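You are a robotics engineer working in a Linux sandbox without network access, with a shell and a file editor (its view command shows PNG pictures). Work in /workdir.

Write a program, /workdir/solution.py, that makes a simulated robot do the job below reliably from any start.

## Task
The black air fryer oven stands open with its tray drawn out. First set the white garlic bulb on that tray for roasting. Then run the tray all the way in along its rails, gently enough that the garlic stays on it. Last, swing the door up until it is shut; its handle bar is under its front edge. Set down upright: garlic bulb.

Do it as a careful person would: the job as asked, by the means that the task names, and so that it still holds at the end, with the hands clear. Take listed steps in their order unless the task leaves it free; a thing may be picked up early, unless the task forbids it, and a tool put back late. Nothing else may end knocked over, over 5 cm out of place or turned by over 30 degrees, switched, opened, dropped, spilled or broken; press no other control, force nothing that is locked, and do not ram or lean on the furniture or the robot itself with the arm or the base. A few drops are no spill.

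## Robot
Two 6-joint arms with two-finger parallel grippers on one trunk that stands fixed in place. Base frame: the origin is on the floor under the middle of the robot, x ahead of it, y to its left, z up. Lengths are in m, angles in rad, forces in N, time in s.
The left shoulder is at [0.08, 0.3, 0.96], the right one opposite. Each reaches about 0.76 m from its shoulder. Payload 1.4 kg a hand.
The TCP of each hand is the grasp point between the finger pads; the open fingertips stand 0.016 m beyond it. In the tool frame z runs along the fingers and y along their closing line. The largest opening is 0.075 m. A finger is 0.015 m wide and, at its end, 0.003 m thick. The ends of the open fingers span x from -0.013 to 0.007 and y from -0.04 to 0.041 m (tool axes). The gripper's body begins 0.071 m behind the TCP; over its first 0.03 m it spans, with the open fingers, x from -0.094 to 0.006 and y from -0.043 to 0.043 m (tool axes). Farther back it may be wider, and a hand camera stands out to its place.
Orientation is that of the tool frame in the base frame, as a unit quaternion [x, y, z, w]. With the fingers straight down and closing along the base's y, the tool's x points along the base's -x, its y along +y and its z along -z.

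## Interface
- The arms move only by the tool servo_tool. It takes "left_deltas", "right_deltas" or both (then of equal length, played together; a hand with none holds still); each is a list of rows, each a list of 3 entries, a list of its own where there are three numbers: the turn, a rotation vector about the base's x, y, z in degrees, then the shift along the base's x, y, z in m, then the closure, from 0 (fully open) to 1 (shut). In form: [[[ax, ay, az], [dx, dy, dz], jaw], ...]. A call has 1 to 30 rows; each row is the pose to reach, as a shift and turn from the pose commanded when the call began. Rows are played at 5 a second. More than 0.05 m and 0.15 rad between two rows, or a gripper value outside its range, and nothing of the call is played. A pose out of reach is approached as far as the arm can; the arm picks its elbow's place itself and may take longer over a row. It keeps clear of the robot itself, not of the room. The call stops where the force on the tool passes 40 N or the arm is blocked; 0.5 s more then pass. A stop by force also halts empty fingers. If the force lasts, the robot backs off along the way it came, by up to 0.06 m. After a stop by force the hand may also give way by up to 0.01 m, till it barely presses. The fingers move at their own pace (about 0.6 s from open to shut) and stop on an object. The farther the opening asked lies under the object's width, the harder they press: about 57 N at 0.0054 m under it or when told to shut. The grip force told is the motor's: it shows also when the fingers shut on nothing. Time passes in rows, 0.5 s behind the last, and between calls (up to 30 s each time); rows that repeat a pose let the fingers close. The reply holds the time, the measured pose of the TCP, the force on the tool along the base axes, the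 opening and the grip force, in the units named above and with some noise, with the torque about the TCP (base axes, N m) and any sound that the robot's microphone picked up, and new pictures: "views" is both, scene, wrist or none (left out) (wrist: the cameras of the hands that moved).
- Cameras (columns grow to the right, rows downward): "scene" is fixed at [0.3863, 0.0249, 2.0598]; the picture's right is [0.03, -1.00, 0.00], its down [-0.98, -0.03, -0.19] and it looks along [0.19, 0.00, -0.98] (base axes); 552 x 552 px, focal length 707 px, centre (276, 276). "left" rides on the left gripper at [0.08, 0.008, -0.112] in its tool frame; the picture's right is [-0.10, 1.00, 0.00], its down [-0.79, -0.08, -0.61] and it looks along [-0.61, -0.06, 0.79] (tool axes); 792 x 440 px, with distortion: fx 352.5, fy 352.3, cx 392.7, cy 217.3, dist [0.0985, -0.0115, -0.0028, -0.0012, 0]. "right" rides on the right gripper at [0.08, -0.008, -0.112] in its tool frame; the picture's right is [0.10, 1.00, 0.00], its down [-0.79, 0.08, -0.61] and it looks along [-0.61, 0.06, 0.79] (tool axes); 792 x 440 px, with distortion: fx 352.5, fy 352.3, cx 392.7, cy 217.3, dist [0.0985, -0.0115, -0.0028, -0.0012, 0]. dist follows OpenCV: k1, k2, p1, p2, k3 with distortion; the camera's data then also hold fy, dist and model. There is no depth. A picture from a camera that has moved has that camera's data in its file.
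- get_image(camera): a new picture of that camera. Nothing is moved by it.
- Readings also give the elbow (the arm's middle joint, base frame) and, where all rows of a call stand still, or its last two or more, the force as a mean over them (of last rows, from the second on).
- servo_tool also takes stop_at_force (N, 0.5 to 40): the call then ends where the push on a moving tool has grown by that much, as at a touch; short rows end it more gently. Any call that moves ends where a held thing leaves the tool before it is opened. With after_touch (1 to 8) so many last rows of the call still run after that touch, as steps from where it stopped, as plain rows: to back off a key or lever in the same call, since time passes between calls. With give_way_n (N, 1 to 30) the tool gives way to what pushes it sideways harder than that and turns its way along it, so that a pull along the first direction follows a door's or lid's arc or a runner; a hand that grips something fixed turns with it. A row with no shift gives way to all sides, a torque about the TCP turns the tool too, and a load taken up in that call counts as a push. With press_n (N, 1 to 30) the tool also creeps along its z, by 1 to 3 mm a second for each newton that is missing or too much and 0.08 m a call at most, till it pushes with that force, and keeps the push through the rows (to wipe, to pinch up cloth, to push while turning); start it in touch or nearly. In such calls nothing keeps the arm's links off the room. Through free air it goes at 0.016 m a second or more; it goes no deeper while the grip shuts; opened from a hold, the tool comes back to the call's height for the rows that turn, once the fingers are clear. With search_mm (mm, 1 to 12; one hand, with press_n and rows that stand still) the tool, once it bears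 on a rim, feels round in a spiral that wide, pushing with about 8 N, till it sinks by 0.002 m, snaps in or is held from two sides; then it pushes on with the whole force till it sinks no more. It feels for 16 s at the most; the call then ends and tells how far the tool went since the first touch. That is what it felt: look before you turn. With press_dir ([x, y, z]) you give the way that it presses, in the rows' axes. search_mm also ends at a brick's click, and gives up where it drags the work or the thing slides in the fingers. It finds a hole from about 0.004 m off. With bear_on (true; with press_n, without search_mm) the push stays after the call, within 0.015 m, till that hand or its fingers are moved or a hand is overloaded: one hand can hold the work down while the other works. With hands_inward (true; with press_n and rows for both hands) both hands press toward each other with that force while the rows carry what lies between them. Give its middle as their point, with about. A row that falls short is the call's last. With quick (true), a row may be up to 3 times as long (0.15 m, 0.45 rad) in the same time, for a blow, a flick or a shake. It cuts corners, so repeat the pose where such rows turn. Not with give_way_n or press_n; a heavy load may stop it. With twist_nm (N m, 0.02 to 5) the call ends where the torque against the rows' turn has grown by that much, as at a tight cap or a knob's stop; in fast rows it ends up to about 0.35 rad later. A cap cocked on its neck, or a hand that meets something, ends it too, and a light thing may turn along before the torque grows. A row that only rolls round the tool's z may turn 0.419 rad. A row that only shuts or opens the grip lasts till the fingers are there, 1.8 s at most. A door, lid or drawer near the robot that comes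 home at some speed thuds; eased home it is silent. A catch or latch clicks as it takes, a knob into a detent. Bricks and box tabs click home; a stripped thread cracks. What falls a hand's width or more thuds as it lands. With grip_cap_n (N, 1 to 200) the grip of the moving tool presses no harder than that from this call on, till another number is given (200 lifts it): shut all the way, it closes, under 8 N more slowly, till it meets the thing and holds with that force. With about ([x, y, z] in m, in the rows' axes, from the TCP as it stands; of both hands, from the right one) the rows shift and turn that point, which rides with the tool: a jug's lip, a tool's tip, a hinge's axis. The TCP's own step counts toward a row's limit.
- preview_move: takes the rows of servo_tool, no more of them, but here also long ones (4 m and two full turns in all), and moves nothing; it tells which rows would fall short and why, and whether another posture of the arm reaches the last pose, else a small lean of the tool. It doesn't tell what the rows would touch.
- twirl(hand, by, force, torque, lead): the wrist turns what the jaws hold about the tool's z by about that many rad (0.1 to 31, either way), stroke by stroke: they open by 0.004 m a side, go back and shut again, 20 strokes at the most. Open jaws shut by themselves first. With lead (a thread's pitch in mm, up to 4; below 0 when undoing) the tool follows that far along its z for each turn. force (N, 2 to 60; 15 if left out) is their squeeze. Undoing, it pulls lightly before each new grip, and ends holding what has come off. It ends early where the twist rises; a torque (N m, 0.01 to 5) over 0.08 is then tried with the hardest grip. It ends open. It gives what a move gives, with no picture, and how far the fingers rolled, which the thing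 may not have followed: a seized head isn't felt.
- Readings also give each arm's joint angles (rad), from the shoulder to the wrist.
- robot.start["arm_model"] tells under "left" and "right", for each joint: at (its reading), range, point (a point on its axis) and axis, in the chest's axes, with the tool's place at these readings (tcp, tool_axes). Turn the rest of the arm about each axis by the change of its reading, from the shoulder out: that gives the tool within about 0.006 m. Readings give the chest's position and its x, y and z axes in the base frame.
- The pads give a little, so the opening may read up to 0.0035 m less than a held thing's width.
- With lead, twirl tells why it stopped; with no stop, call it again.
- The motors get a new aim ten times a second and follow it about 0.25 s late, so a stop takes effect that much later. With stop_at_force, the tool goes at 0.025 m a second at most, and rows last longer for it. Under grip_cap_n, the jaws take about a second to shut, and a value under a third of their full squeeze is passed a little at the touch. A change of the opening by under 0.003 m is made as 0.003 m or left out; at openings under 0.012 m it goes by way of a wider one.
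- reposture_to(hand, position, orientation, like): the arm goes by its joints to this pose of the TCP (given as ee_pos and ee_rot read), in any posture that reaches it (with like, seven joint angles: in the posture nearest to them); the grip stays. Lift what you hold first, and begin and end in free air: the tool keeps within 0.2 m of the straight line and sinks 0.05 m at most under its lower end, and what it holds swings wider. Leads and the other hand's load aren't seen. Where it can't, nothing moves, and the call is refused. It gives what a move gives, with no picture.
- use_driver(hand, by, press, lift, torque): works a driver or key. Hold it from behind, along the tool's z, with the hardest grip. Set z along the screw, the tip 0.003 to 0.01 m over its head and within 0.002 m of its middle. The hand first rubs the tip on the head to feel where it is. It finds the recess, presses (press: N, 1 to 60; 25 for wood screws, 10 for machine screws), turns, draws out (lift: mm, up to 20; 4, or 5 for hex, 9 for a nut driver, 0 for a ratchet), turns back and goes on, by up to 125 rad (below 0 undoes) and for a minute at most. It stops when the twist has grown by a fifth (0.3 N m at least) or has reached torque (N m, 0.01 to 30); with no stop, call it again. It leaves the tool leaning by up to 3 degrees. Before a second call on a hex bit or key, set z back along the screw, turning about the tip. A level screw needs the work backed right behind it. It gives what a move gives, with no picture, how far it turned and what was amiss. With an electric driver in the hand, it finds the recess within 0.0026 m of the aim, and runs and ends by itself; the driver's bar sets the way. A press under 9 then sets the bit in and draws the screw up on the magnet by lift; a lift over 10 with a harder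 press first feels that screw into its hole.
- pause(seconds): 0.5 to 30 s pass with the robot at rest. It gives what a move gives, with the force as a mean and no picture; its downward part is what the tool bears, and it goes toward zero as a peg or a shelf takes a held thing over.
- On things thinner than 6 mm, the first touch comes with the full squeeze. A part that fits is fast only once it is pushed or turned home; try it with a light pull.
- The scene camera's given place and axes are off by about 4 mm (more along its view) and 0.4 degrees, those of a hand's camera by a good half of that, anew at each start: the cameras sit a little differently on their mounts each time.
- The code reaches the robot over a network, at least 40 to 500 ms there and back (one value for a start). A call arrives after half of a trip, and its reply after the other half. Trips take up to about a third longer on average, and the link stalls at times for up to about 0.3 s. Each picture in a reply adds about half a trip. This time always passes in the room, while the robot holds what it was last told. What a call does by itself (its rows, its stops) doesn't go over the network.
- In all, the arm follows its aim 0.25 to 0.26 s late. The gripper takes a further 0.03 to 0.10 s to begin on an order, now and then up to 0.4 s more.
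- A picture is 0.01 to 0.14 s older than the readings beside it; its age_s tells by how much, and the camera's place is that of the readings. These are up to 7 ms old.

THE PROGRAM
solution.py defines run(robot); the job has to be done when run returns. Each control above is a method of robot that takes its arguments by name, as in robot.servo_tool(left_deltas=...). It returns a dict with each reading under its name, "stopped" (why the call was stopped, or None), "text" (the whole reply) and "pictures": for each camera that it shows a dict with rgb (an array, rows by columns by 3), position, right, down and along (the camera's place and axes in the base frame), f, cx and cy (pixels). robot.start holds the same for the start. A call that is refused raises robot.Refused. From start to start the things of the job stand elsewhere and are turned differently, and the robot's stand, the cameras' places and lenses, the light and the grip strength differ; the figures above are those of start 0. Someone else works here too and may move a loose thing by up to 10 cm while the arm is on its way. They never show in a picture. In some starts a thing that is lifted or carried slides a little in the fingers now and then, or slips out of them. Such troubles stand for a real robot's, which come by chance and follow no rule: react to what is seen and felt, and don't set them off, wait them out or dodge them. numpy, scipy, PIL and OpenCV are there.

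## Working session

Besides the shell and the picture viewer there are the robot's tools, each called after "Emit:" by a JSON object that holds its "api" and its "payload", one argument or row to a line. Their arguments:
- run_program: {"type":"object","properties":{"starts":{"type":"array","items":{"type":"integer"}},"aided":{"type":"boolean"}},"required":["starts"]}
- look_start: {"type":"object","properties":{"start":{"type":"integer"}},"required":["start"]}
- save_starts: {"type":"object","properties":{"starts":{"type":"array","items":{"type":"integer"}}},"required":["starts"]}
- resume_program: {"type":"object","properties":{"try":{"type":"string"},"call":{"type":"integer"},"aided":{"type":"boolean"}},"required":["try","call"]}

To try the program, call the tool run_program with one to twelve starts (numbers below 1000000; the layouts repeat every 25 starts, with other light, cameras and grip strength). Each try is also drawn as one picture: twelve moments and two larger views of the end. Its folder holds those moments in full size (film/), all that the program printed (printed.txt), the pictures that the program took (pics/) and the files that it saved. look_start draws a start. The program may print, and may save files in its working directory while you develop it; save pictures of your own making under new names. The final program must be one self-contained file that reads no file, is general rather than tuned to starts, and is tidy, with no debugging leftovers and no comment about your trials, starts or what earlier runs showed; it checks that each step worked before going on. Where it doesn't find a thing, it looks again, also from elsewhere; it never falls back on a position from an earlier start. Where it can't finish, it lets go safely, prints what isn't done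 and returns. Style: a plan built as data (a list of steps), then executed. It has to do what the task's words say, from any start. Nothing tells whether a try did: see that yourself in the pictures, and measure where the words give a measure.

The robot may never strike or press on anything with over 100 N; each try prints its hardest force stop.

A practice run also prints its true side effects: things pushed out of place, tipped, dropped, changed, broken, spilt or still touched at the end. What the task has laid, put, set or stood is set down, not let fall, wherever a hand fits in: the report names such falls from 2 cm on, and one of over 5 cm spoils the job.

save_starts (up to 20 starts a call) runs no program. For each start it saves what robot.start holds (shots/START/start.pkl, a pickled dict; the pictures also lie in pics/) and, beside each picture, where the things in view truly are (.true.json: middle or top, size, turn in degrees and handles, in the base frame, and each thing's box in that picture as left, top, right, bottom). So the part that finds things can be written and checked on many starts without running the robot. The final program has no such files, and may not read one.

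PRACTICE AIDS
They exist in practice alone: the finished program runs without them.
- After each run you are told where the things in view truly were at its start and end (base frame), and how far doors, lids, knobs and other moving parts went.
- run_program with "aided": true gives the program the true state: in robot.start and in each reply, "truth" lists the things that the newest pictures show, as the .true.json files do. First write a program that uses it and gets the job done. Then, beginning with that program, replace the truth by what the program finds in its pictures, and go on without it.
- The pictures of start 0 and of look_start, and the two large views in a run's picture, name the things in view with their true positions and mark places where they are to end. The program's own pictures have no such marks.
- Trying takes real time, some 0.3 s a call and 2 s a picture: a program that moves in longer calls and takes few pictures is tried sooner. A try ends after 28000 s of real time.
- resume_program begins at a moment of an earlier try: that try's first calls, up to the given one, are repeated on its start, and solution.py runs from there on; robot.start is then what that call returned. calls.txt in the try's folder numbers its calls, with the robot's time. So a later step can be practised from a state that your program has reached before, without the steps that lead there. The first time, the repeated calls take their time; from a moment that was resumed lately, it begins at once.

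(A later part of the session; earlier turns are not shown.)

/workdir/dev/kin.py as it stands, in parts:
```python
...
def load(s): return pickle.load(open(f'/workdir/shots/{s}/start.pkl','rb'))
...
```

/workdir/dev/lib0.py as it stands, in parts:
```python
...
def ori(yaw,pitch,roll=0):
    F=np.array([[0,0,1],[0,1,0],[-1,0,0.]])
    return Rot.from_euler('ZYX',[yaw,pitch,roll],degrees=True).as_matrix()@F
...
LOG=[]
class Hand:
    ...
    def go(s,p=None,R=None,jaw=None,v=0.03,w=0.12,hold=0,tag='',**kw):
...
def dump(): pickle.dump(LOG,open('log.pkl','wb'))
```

View /workdir/pics/z.png

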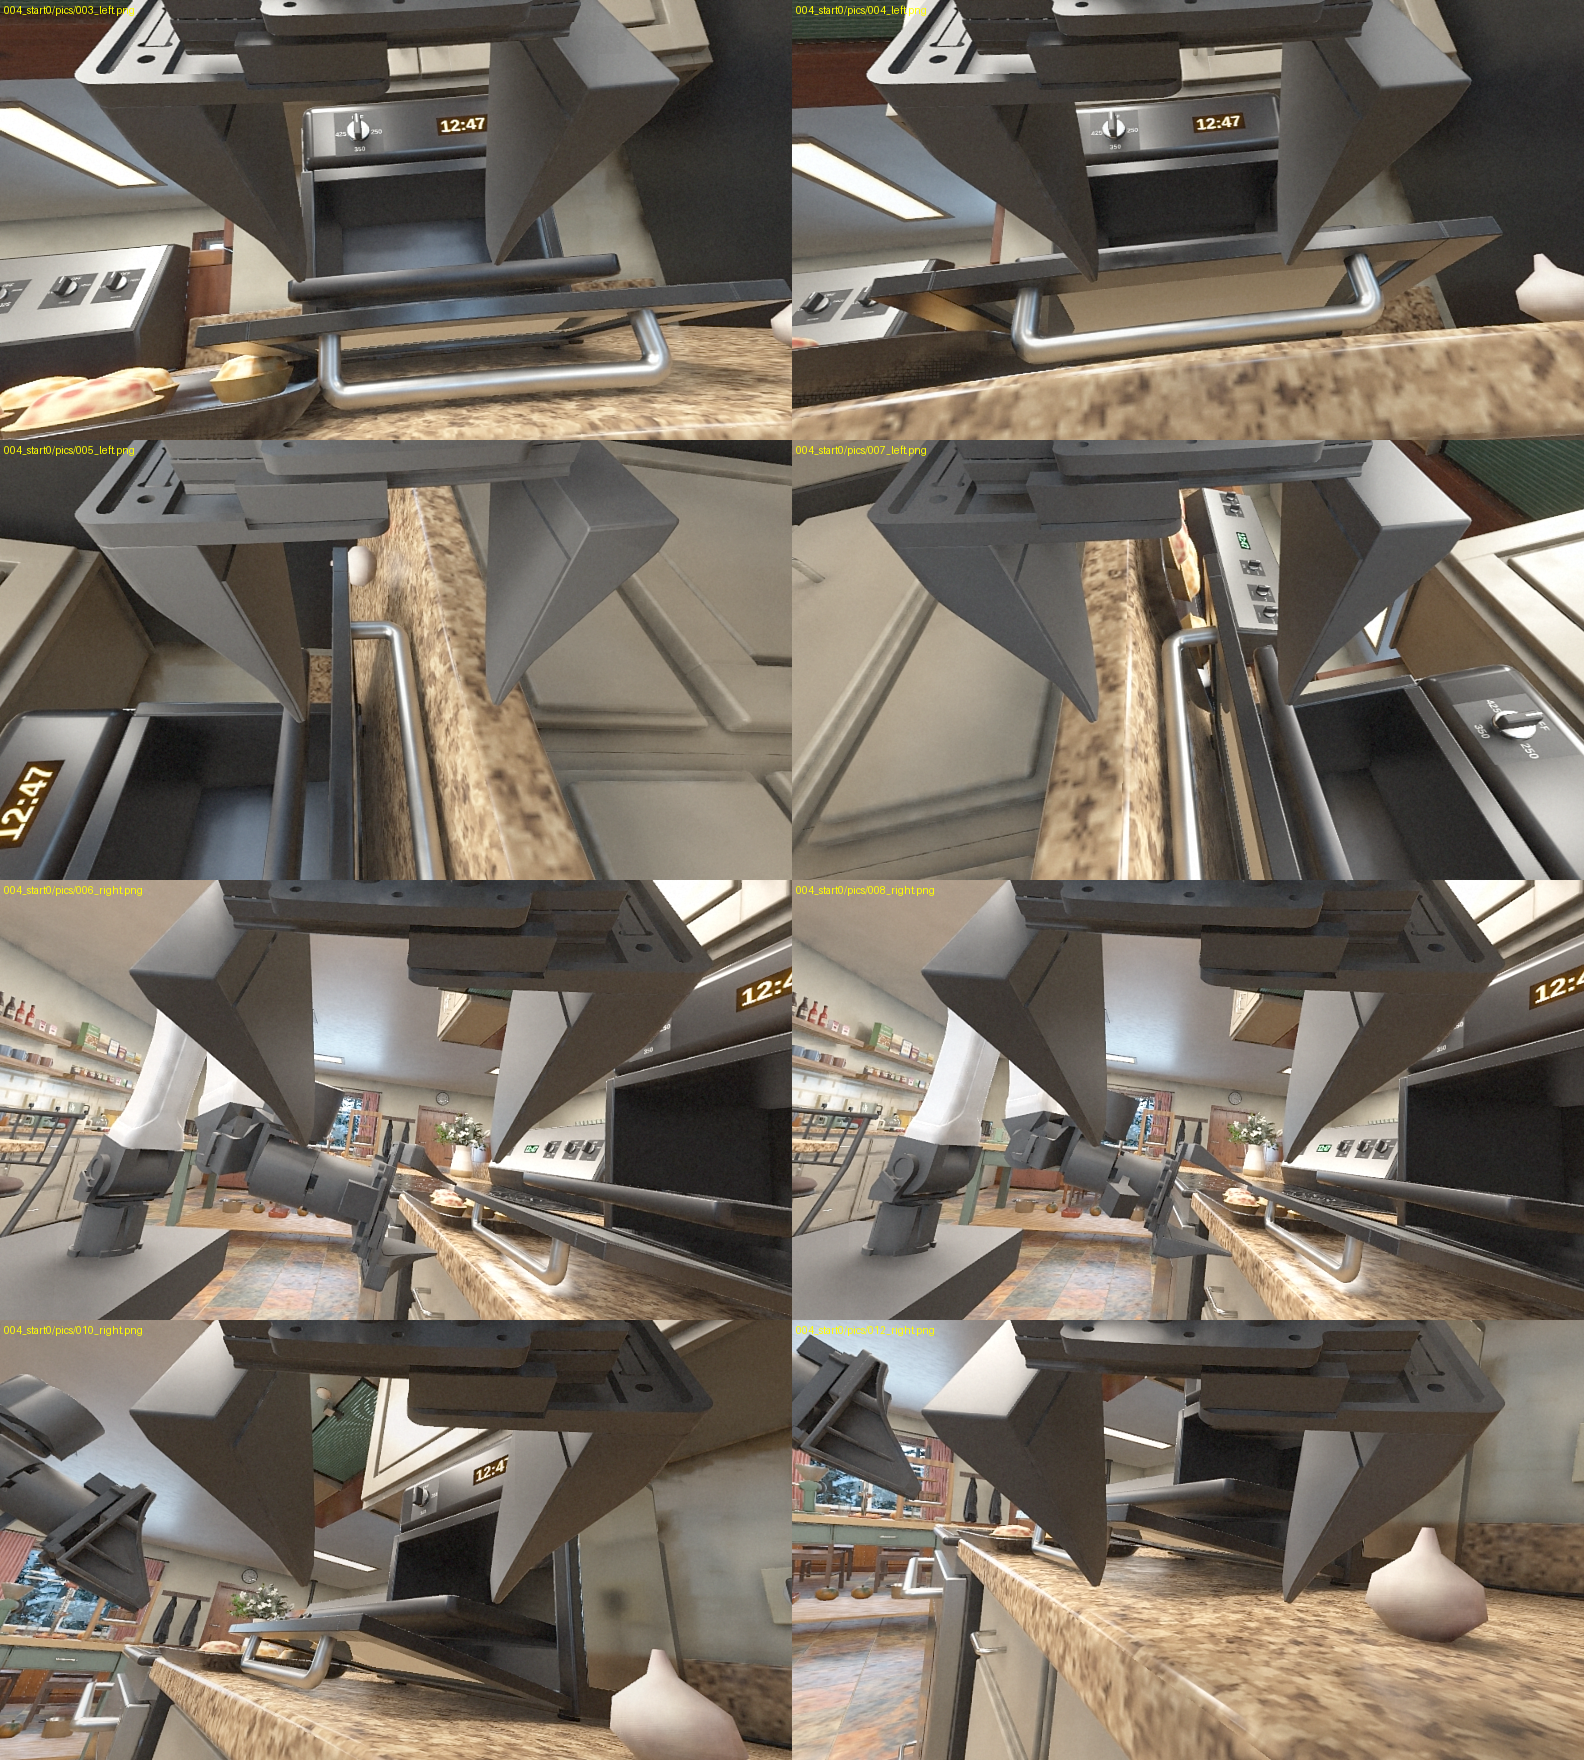

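View /workdir/pics/z2.png

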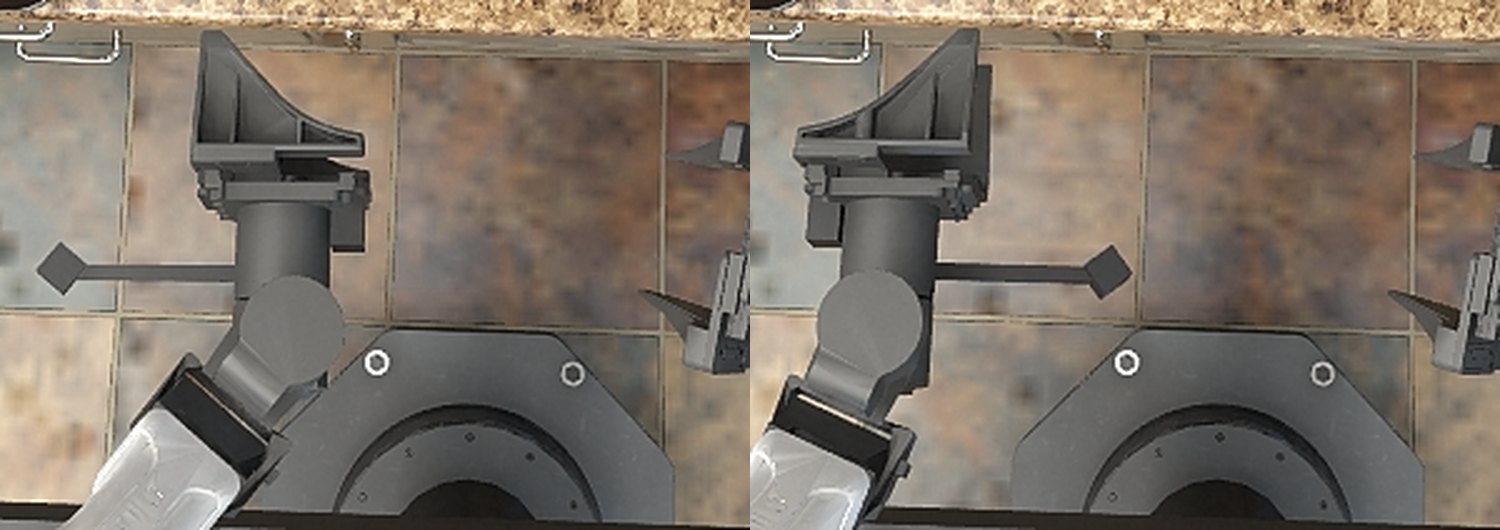

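```bash
cd /workdir/dev; cat > vis0.py <<'EOF'
import numpy as np, cv2, pickle
from scipy.spatial.transform import Rotation as Rot
from scipy.optimize import least_squares
np.set_printoptions(precision=4,suppress=True,linewidth=160)
class View:
    def __init__(s,p):
        s.rgb=p['rgb'];s.pos=np.array(p['position'],float)
        s.R=Rot.from_matrix(np.array([p['right'],p['down'],p['along']]).T).as_matrix()
        s.K=np.array([[p['f'],0,p['cx']],[0,p.get('fy',p['f']),p['cy']],[0,0,1.]])
        s.dist=np.array(p.get('dist',[0,0,0,0,0]),float)
    def rays(s,uv):
        n=cv2.undistortPoints(np.array(uv,float).reshape(-1,1,2),s.K,s.dist).reshape(-1,2)
        d=np.c_[n,np.ones(len(n))];return d/np.linalg.norm(d,axis=1)[:,None]
    def project(s,P):
        c=(np.atleast_2d(P)-s.pos)@s.R;z=np.maximum(c[:,2],1e-4)
        x,y=c[:,0]/z,c[:,1]/z;r=x*x+y*y;k1,k2,p1,p2,k3=s.dist
        rr=np.minimum(r,3.0)
        g=1+k1*rr+k2*rr*rr
        return np.c_[(x*g+2*p1*x*y+p2*(r+2*x*x))*s.K[0,0]+s.K[0,2],(y*g+p1*(r+2*y*y)+2*p2*x*y)*s.K[1,1]+s.K[1,2]]
def segs(v,minlen=25):
    g=cv2.cvtColor(v.rgb,cv2.COLOR_RGB2GRAY)
    g=(255*(g/255.)**0.7).astype('uint8')
    l=cv2.createLineSegmentDetector().detect(g)[0].reshape(-1,4)
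    n=np.hypot(l[:,0]-l[:,2],l[:,1]-l[:,3]);return l[n>minlen],n[n>minlen]
def manhattan(v):
    l,n=segs(v)
    a,b=v.rays(l[:,:2])@v.R.T,v.rays(l[:,2:])@v.R.T
    N=np.cross(a,b);N/=np.linalg.norm(N,axis=1)[:,None]
    g=np.radians(np.arange(-8,8.1,1));G=np.stack(np.meshgrid(g,g,g),-1).reshape(-1,3)
    M=Rot.from_rotvec(G).as_matrix()
    e=np.abs(np.einsum('kij,nj->kni',M,N)).min(2)
    sc=(np.exp(-(e/0.015)**2)*np.minimum(n,100)).sum(1)
    w=G[sc.argmax()]
    for sig in (0.02,0.012,0.008,0.006):
        def f(w):
            return np.abs(N@Rot.from_rotvec(w).as_matrix().T).min(1)*np.sqrt(np.minimum(n,100)/50)
        w=least_squares(f,w,loss='arctan',f_scale=sig).x
    E=np.abs(N@Rot.from_rotvec(w).as_matrix().T)
    return w,[(int(((E.argmin(1)==k)&(E.min(1)<0.012)).sum())) for k in range(3)],len(n)
EOF
python3 -c "
from vis0 import *
print(cv2.__version__)
L=pickle.load(open('../runs/004_start0/log.pkl','rb'))
for i,(t,r) in enumerate(L):
    for c,p in r['pictures'].items():
        if c=='scene':continue
        v=View(p);w,k,n=manhattan(v);print(i,c,np.degrees(w).round(1),k,n)
for s in range(12):
    r=pickle.load(open(f'../shots/{s}/start.pkl','rb'))
    for c in ('left','right'):
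        v=View(r['pictures'][c]);w,k,n=manhattan(v);print(s,c,np.degrees(w).round(1),k,n)
print(L[-1][1]['text']);print(L[-1][1].keys()); print(L[7][1]['text'],L[7][1]['taken'])
"
cd ..; P=runs/004_start0/pics; python3 -c "
from PIL import Image
M=Image.new('RGB',(1600,800))
M.paste(Image.open('$P/012_right.png').rotate(180).crop((550,180,710,340)).resize((800,800),Image.LANCZOS),(0,0))
M.paste(Image.open('$P/010_right.png').rotate(180).crop((200,250,400,400)).resize((800,600),Image.LANCZOS),(800,0))
M.save('pics/z.png')"
```

```text
4.12.0
2 left [0.2 2.3 2. ] [9, 95, 16] 244
3 left [0.6 2.  1.9] [11, 62, 5] 178
4 left [0.8 1.7 1.6] [1, 58, 22] 176
5 right [ 0.3 -1.5  0.4] [21, 49, 16] 223
6 left [0.1 2.8 1.5] [4, 62, 30] 187
7 right [ 0.3 -1.5  0.4] [30, 44, 14] 211
9 right [-0.1 -1.2  0.5] [23, 41, 18] 199
10 right [ 0.4 -1.1  0.4] [20, 28, 17] 221
11 right [ 0.3 -0.5  0.5] [9, 43, 17] 132
0 left [2.1 2.3 1.1] [10, 56, 18] 162
0 right [ 1.  -1.2  0.4] [10, 77, 23] 159
1 left [-1.1 -0.3 -2. ] [7, 84, 21] 158
1 right [-1.1 -3.4 -2.7] [1, 64, 14] 153
2 left [1.9 0.7 0.9] [17, 58, 18] 155
2 right [-0.5 -1.  -2.2] [7, 71, 16] 146
3 left [-0.3  1.9 -2.7] [12, 54, 19] 154
3 right [ 0.  -2.4 -0.9] [4, 68, 16] 134
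4 left [-0.   1.5  2.7] [16, 73, 19] 156
4 right [-0.2  2.5  0.1] [3, 58, 15] 126
5 left [-0.3  1.4  1.2] [20, 60, 17] 170
5 right [0.2 1.7 1.2] [8, 64, 19] 128
6 left [-0.3 -1.8  1.3] [9, 70, 17] 165
6 right [ 3.3 -5.2  6.2] [1, 49, 16] 138
7 left [-1.2  3.  -0.3] [10, 54, 16] 143
7 right [ 1.7 -0.5  3.1] [4, 46, 15] 144
8 left [ 1.4 -1.2  1.2] [9, 82, 21] 156
8 right [ 0.9 -5.7  2.2] [5, 65, 14] 133
9 left [-0.1 -2.6  0.3] [7, 77, 16] 147
9 right [2.1 2.2 4.1] [7, 50, 20] 148
10 left [ 0.3  1.7 -3. ] [7, 54, 20] 154
10 right [1.1 0.7 3.7] [3, 53, 16] 131
11 left [ 0.9 -2.  -2.7] [10, 57, 22] 151
11 right [ 1.   0.3 -3.5] [5, 40, 30] 153
time: 35.7
left_ee_pos: [0.3991, 0.2987, 0.9974]
left_ee_rot: [-0.001, 0.82, -0.001, 0.572]
left_wrist_force: [-0.2, 0.6, -1.8]
left_moment: [-0.03, -0.06, 0.0]
left_gripper_width: 0.0749
left_grip_force: 0.2
left_joint angles: [0.003, -0.538, 0.0, 2.609, -0.15, 1.573, 0.003]
left_elbow: [-0.0549, 0.2998, 1.1871]
right_ee_pos: [0.5053, -0.1342, 1.0141]
right_ee_rot: [-0.003, 0.888, -0.003, 0.46]
right_wrist_force: [4.3, 0.9, -1.0]
right_moment: [-0.03, 0.01, 0.11]
right_gripper_width: 0.0749
right_grip_force: 0.1
right_joint angles: [0.461, 0.173, 0.0, 1.751, 0.318, 1.944, 0.272]
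right_elbow: [0.1179, -0.2712, 1.22]
right joints allow a turn about the tool's z of: [1.745, -2.269]
chest position: [-0.0001, -0.0001, 0.9599]
chest axes: [[1.0, 0.0, 0.0], [0.0, 1.0, 0.0], [0.0, 0.0, 1.0]]
dict_keys(['stopped', 'text', 'time', 'left_ee_pos', 'left_ee_rot', 'left_wrist_force', 'left_moment', 'left_gripper_width', 'left_grip_force', 'left_joint angles', 'left_elbow', 'right_ee_pos', 'right_ee_rot', 'right_wrist_force', 'right_moment', 'right_gripper_width', 'right_grip_force', 'right_joint angles', 'right_elbow', "right joints allow a turn about the tool's z of", 'chest position', 'chest axes', 'truth', 'pictures'])
taken 
```

View /workdir/pics/z.png

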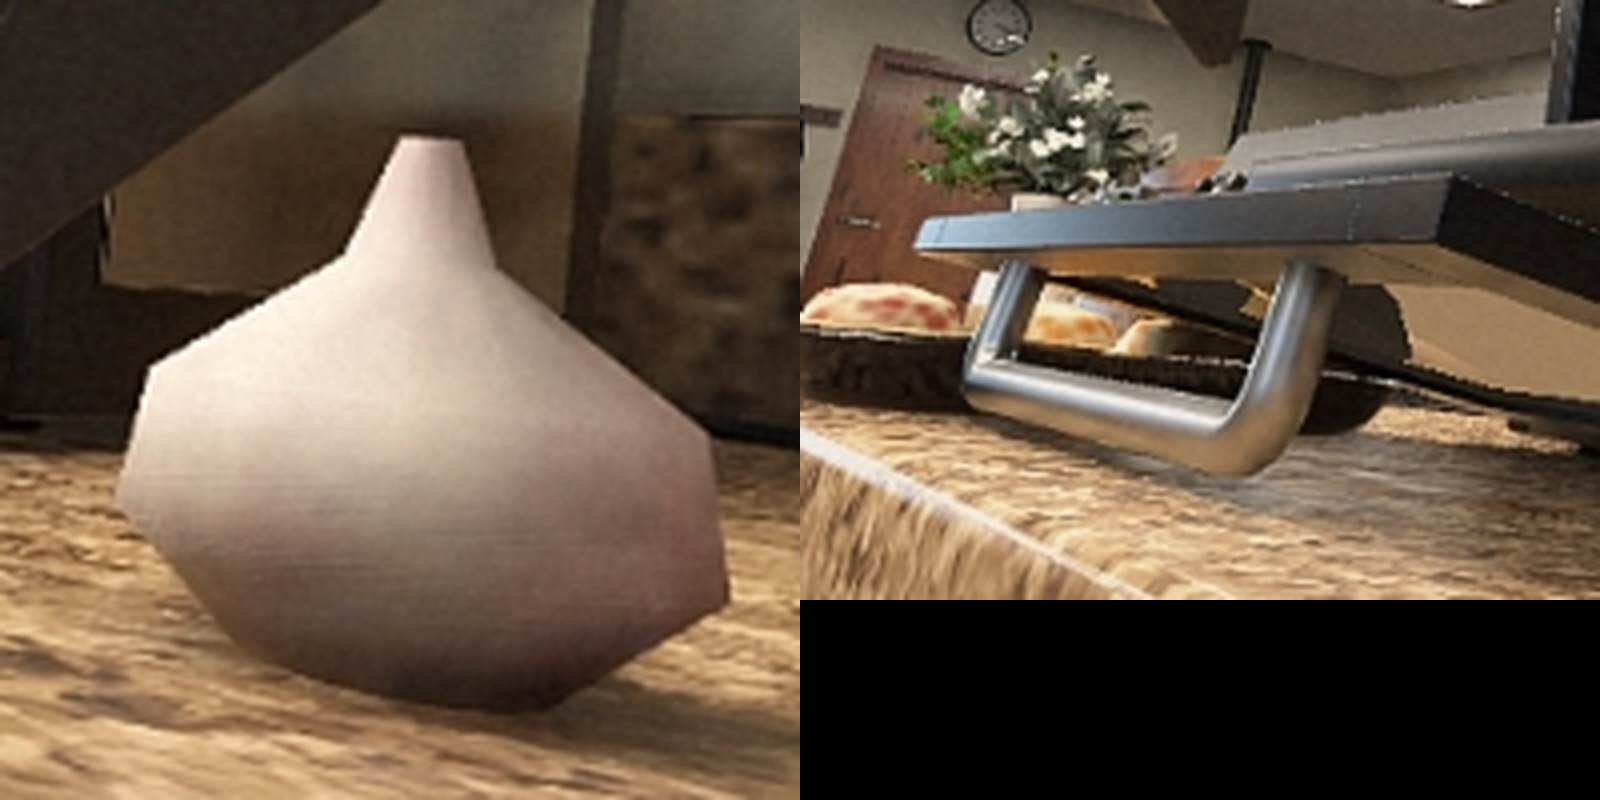

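```bash
cd /workdir/dev; cat > crop.py <<'EOF'
import sys,numpy as np
from PIL import Image,ImageDraw
def crop(im,x0,y0,w,h,k,step=10,g=0.7):
    a=im.crop((x0,y0,x0+w,y0+h)).resize((w*k,h*k),Image.BICUBIC)
    a=Image.fromarray(((np.array(a)/255.)**g*255).astype('uint8'));d=ImageDraw.Draw(a)
    for x in range(-(-x0//step)*step,x0+w,step):
        d.line([((x-x0+.5)*k,0),((x-x0+.5)*k,8)],fill=(255,255,0));d.text(((x-x0)*k,8),str(x),fill=(255,255,0))
        for y in range(-(-y0//step)*step,y0+h,step): d.ellipse([(x-x0+.5)*k-1,(y-y0+.5)*k-1,(x-x0+.5)*k+1,(y-y0+.5)*k+1],fill=(0,255,0))
    for y in range(-(-y0//step)*step,y0+h,step): d.text((0,(y-y0)*k),str(y),fill=(255,255,0))
    return a
EOF
python3 -c "
from vis0 import *
from crop import *
L=pickle.load(open('../runs/004_start0/log.pkl','rb'))
prof=[(0.012,0),(0.025,0.013),(0.024,0.028),(0.0065,0.044),(0.003,0.057)]
t=np.linspace(0,2*np.pi,25)
ims=[]
for i,c in ((9,'right'),(10,'right'),(11,'right'),(2,'left'),(4,'left'),(6,'left')):
    v=View(L[i][1]['pictures'][c]);w,_,_=manhattan(v);dR=Rot.from_rotvec(w).as_matrix()
    tcp=np.array(L[i][1][c+'_ee_pos']);v.R=dR@v.R;v.pos=tcp+dR@(v.pos-tcp)
    im=v.rgb.copy()
    def pl(P,col=(0,255,0)):
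        P=np.array(P);
        if (((P-v.pos)@v.R)[:,2]>0.01).all(): cv2.polylines(im,[(v.project(P)*16).astype(np.int32)],False,col,1,cv2.LINE_AA,4)
    for r,h in prof: pl(np.c_[.638+r*np.cos(t),-.131+r*np.sin(t),.914+h+0*t])
    pl(np.linspace([.533,.08,.925],[.533,.26,.925],9),(255,0,0))
    pl(np.linspace([.625,.02,1.005],[.625,.32,1.005],9),(255,0,255))
    pl(np.linspace([.52,0,.9705],[.52,.34,.9705],9),(0,255,255))
    ims.append(im[::-1,::-1])
Image.fromarray(np.vstack([np.hstack(ims[k:k+2]) for k in (0,2,4)])).save('../pics/z.png')
"
```

```text
(no output)
```

View /workdir/pics/z.png

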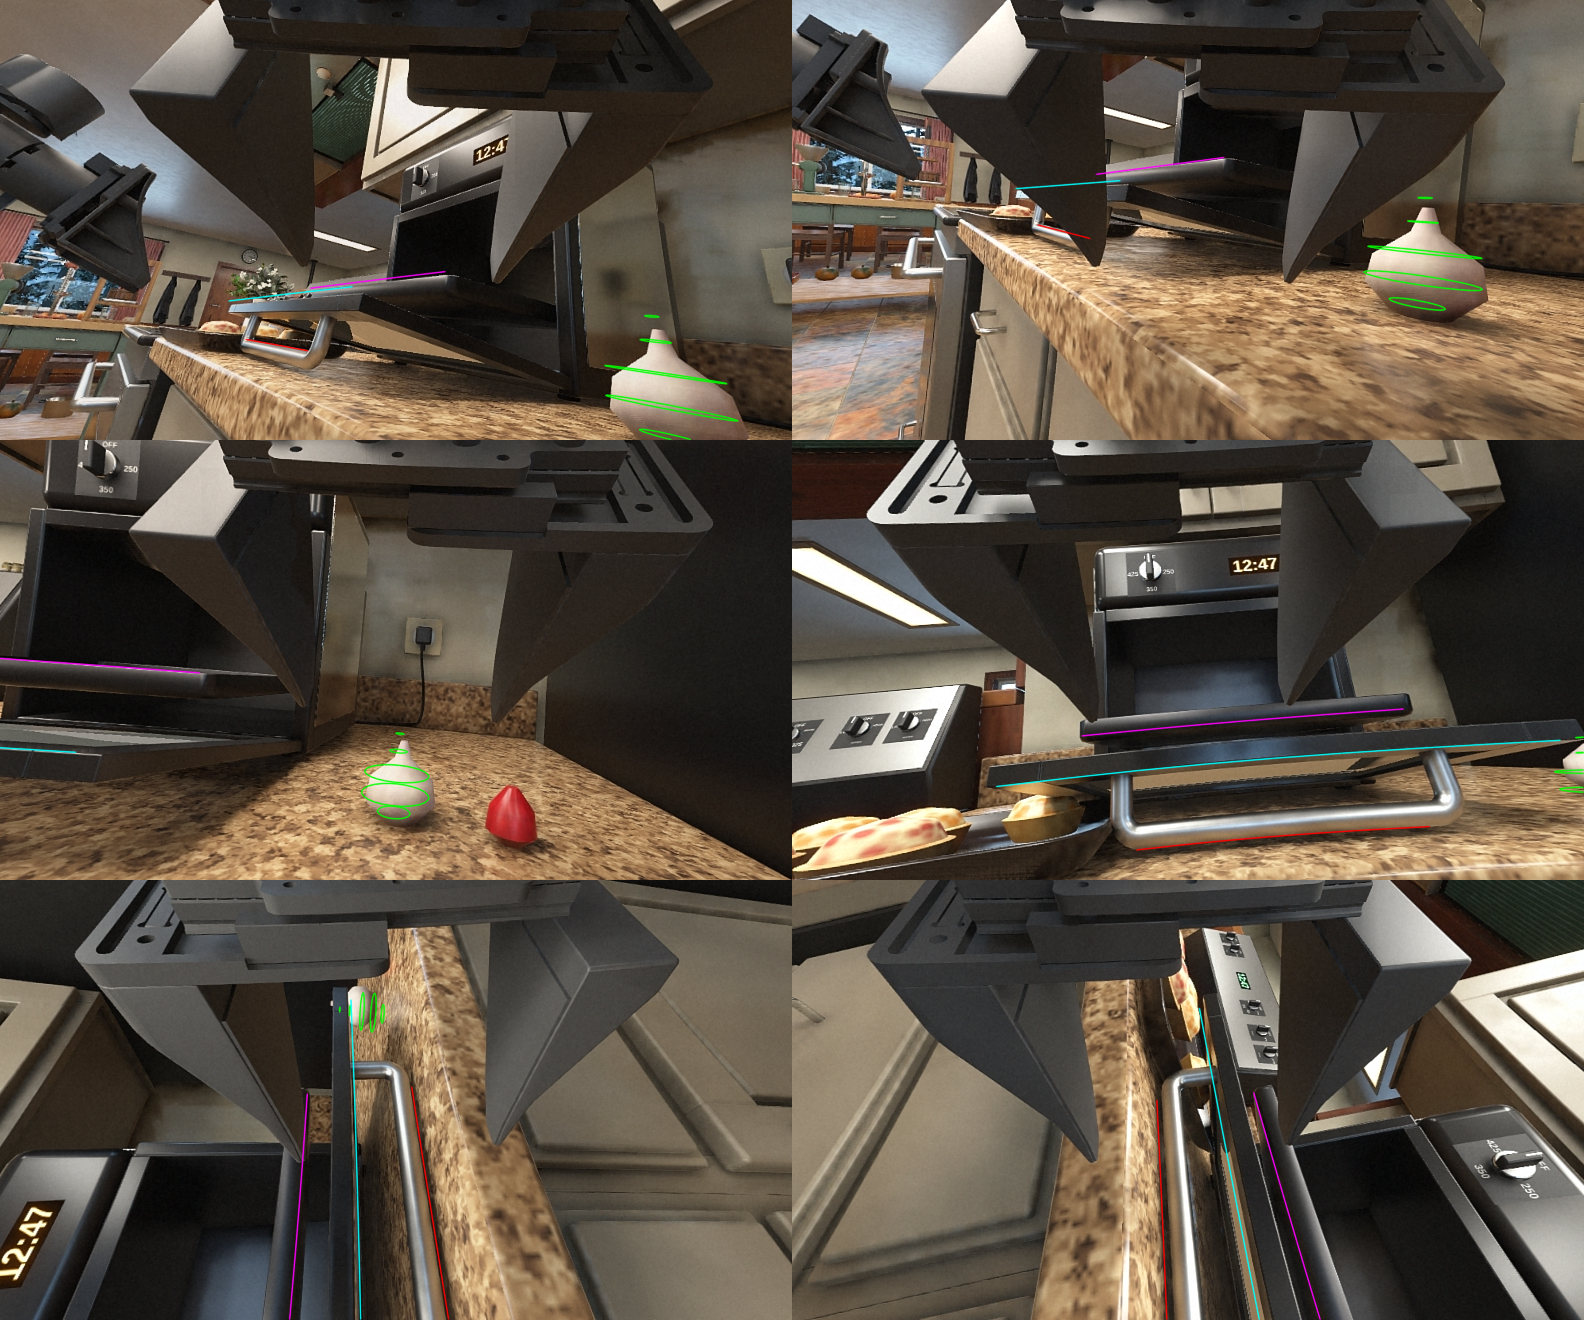

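```bash
cd /workdir; cat > dev/e2.py <<'EOF'
def run(robot):
    L=Hand(robot,'left');R=Hand(robot,'right')
    LOG.append(('start',robot.start))
    T=robot.start['truth']
    g=np.array([t for t in T if t['name']=='garlic bulb'][0]['centre']);g[2]=0.938
    pv=np.array([t for t in T if t['name']=='air fryer oven door'][0]['pivot'])
    o=np.array([pv[0]-0.773,pv[1],0])
    L.go([L.p[0]+0.02,0.28,1.02],ori(0,45,0))
    R.go([R.p[0]+0.02,-0.28,1.04],ori(0,45,0))
    yaw=np.degrees(np.arctan2(g[1]+0.3,g[0]-0.06));e=np.array([np.cos(np.radians(yaw)),np.sin(np.radians(yaw)),0])
    p=42 if np.hypot(g[0]-0.06,g[1]+0.3)<0.66 else 32
    R.go(g-0.09*e+[0,0,0.08],ori(yaw,p),views='wrist',tag='g1')
    R.go(g-0.055*e+[0,0,0.04],ori(yaw,p),views='both',tag='g2')
    R.go(g-0.09*e+[0,0,0.1],ori(yaw,p))
    R.go([0.38,-0.28,1.05],ori(0,45))
    L.go(o+[0.44,0,1.02],ori(-10,30,0),views='wrist',tag='o1')
    L.go(o+[0.46,0,0.99],ori(-10,25,0),views='wrist',tag='o2')
    L.go(o+[0.46,0,1.08],ori(-10,28,0))
    L.go(o+[0.66,0.03,1.07],ori(-10,28,0),views='wrist',tag='o3')
    L.go(o+[0.56,0.03,1.08],ori(-10,25,-90))
    L.go(o+[0.57,0.03,1.02],ori(-10,25,-90),views='wrist',tag='o4')
    L.go(o+[0.44,0.03,1.02],ori(-10,15,-90))
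    L.go(o+[0.45,0.02,0.96],ori(-10,10,-90),views='wrist',tag='o5')
    dump()
EOF
cat dev/lib0.py dev/e2.py > solution.py
```

```text
(no output)
```

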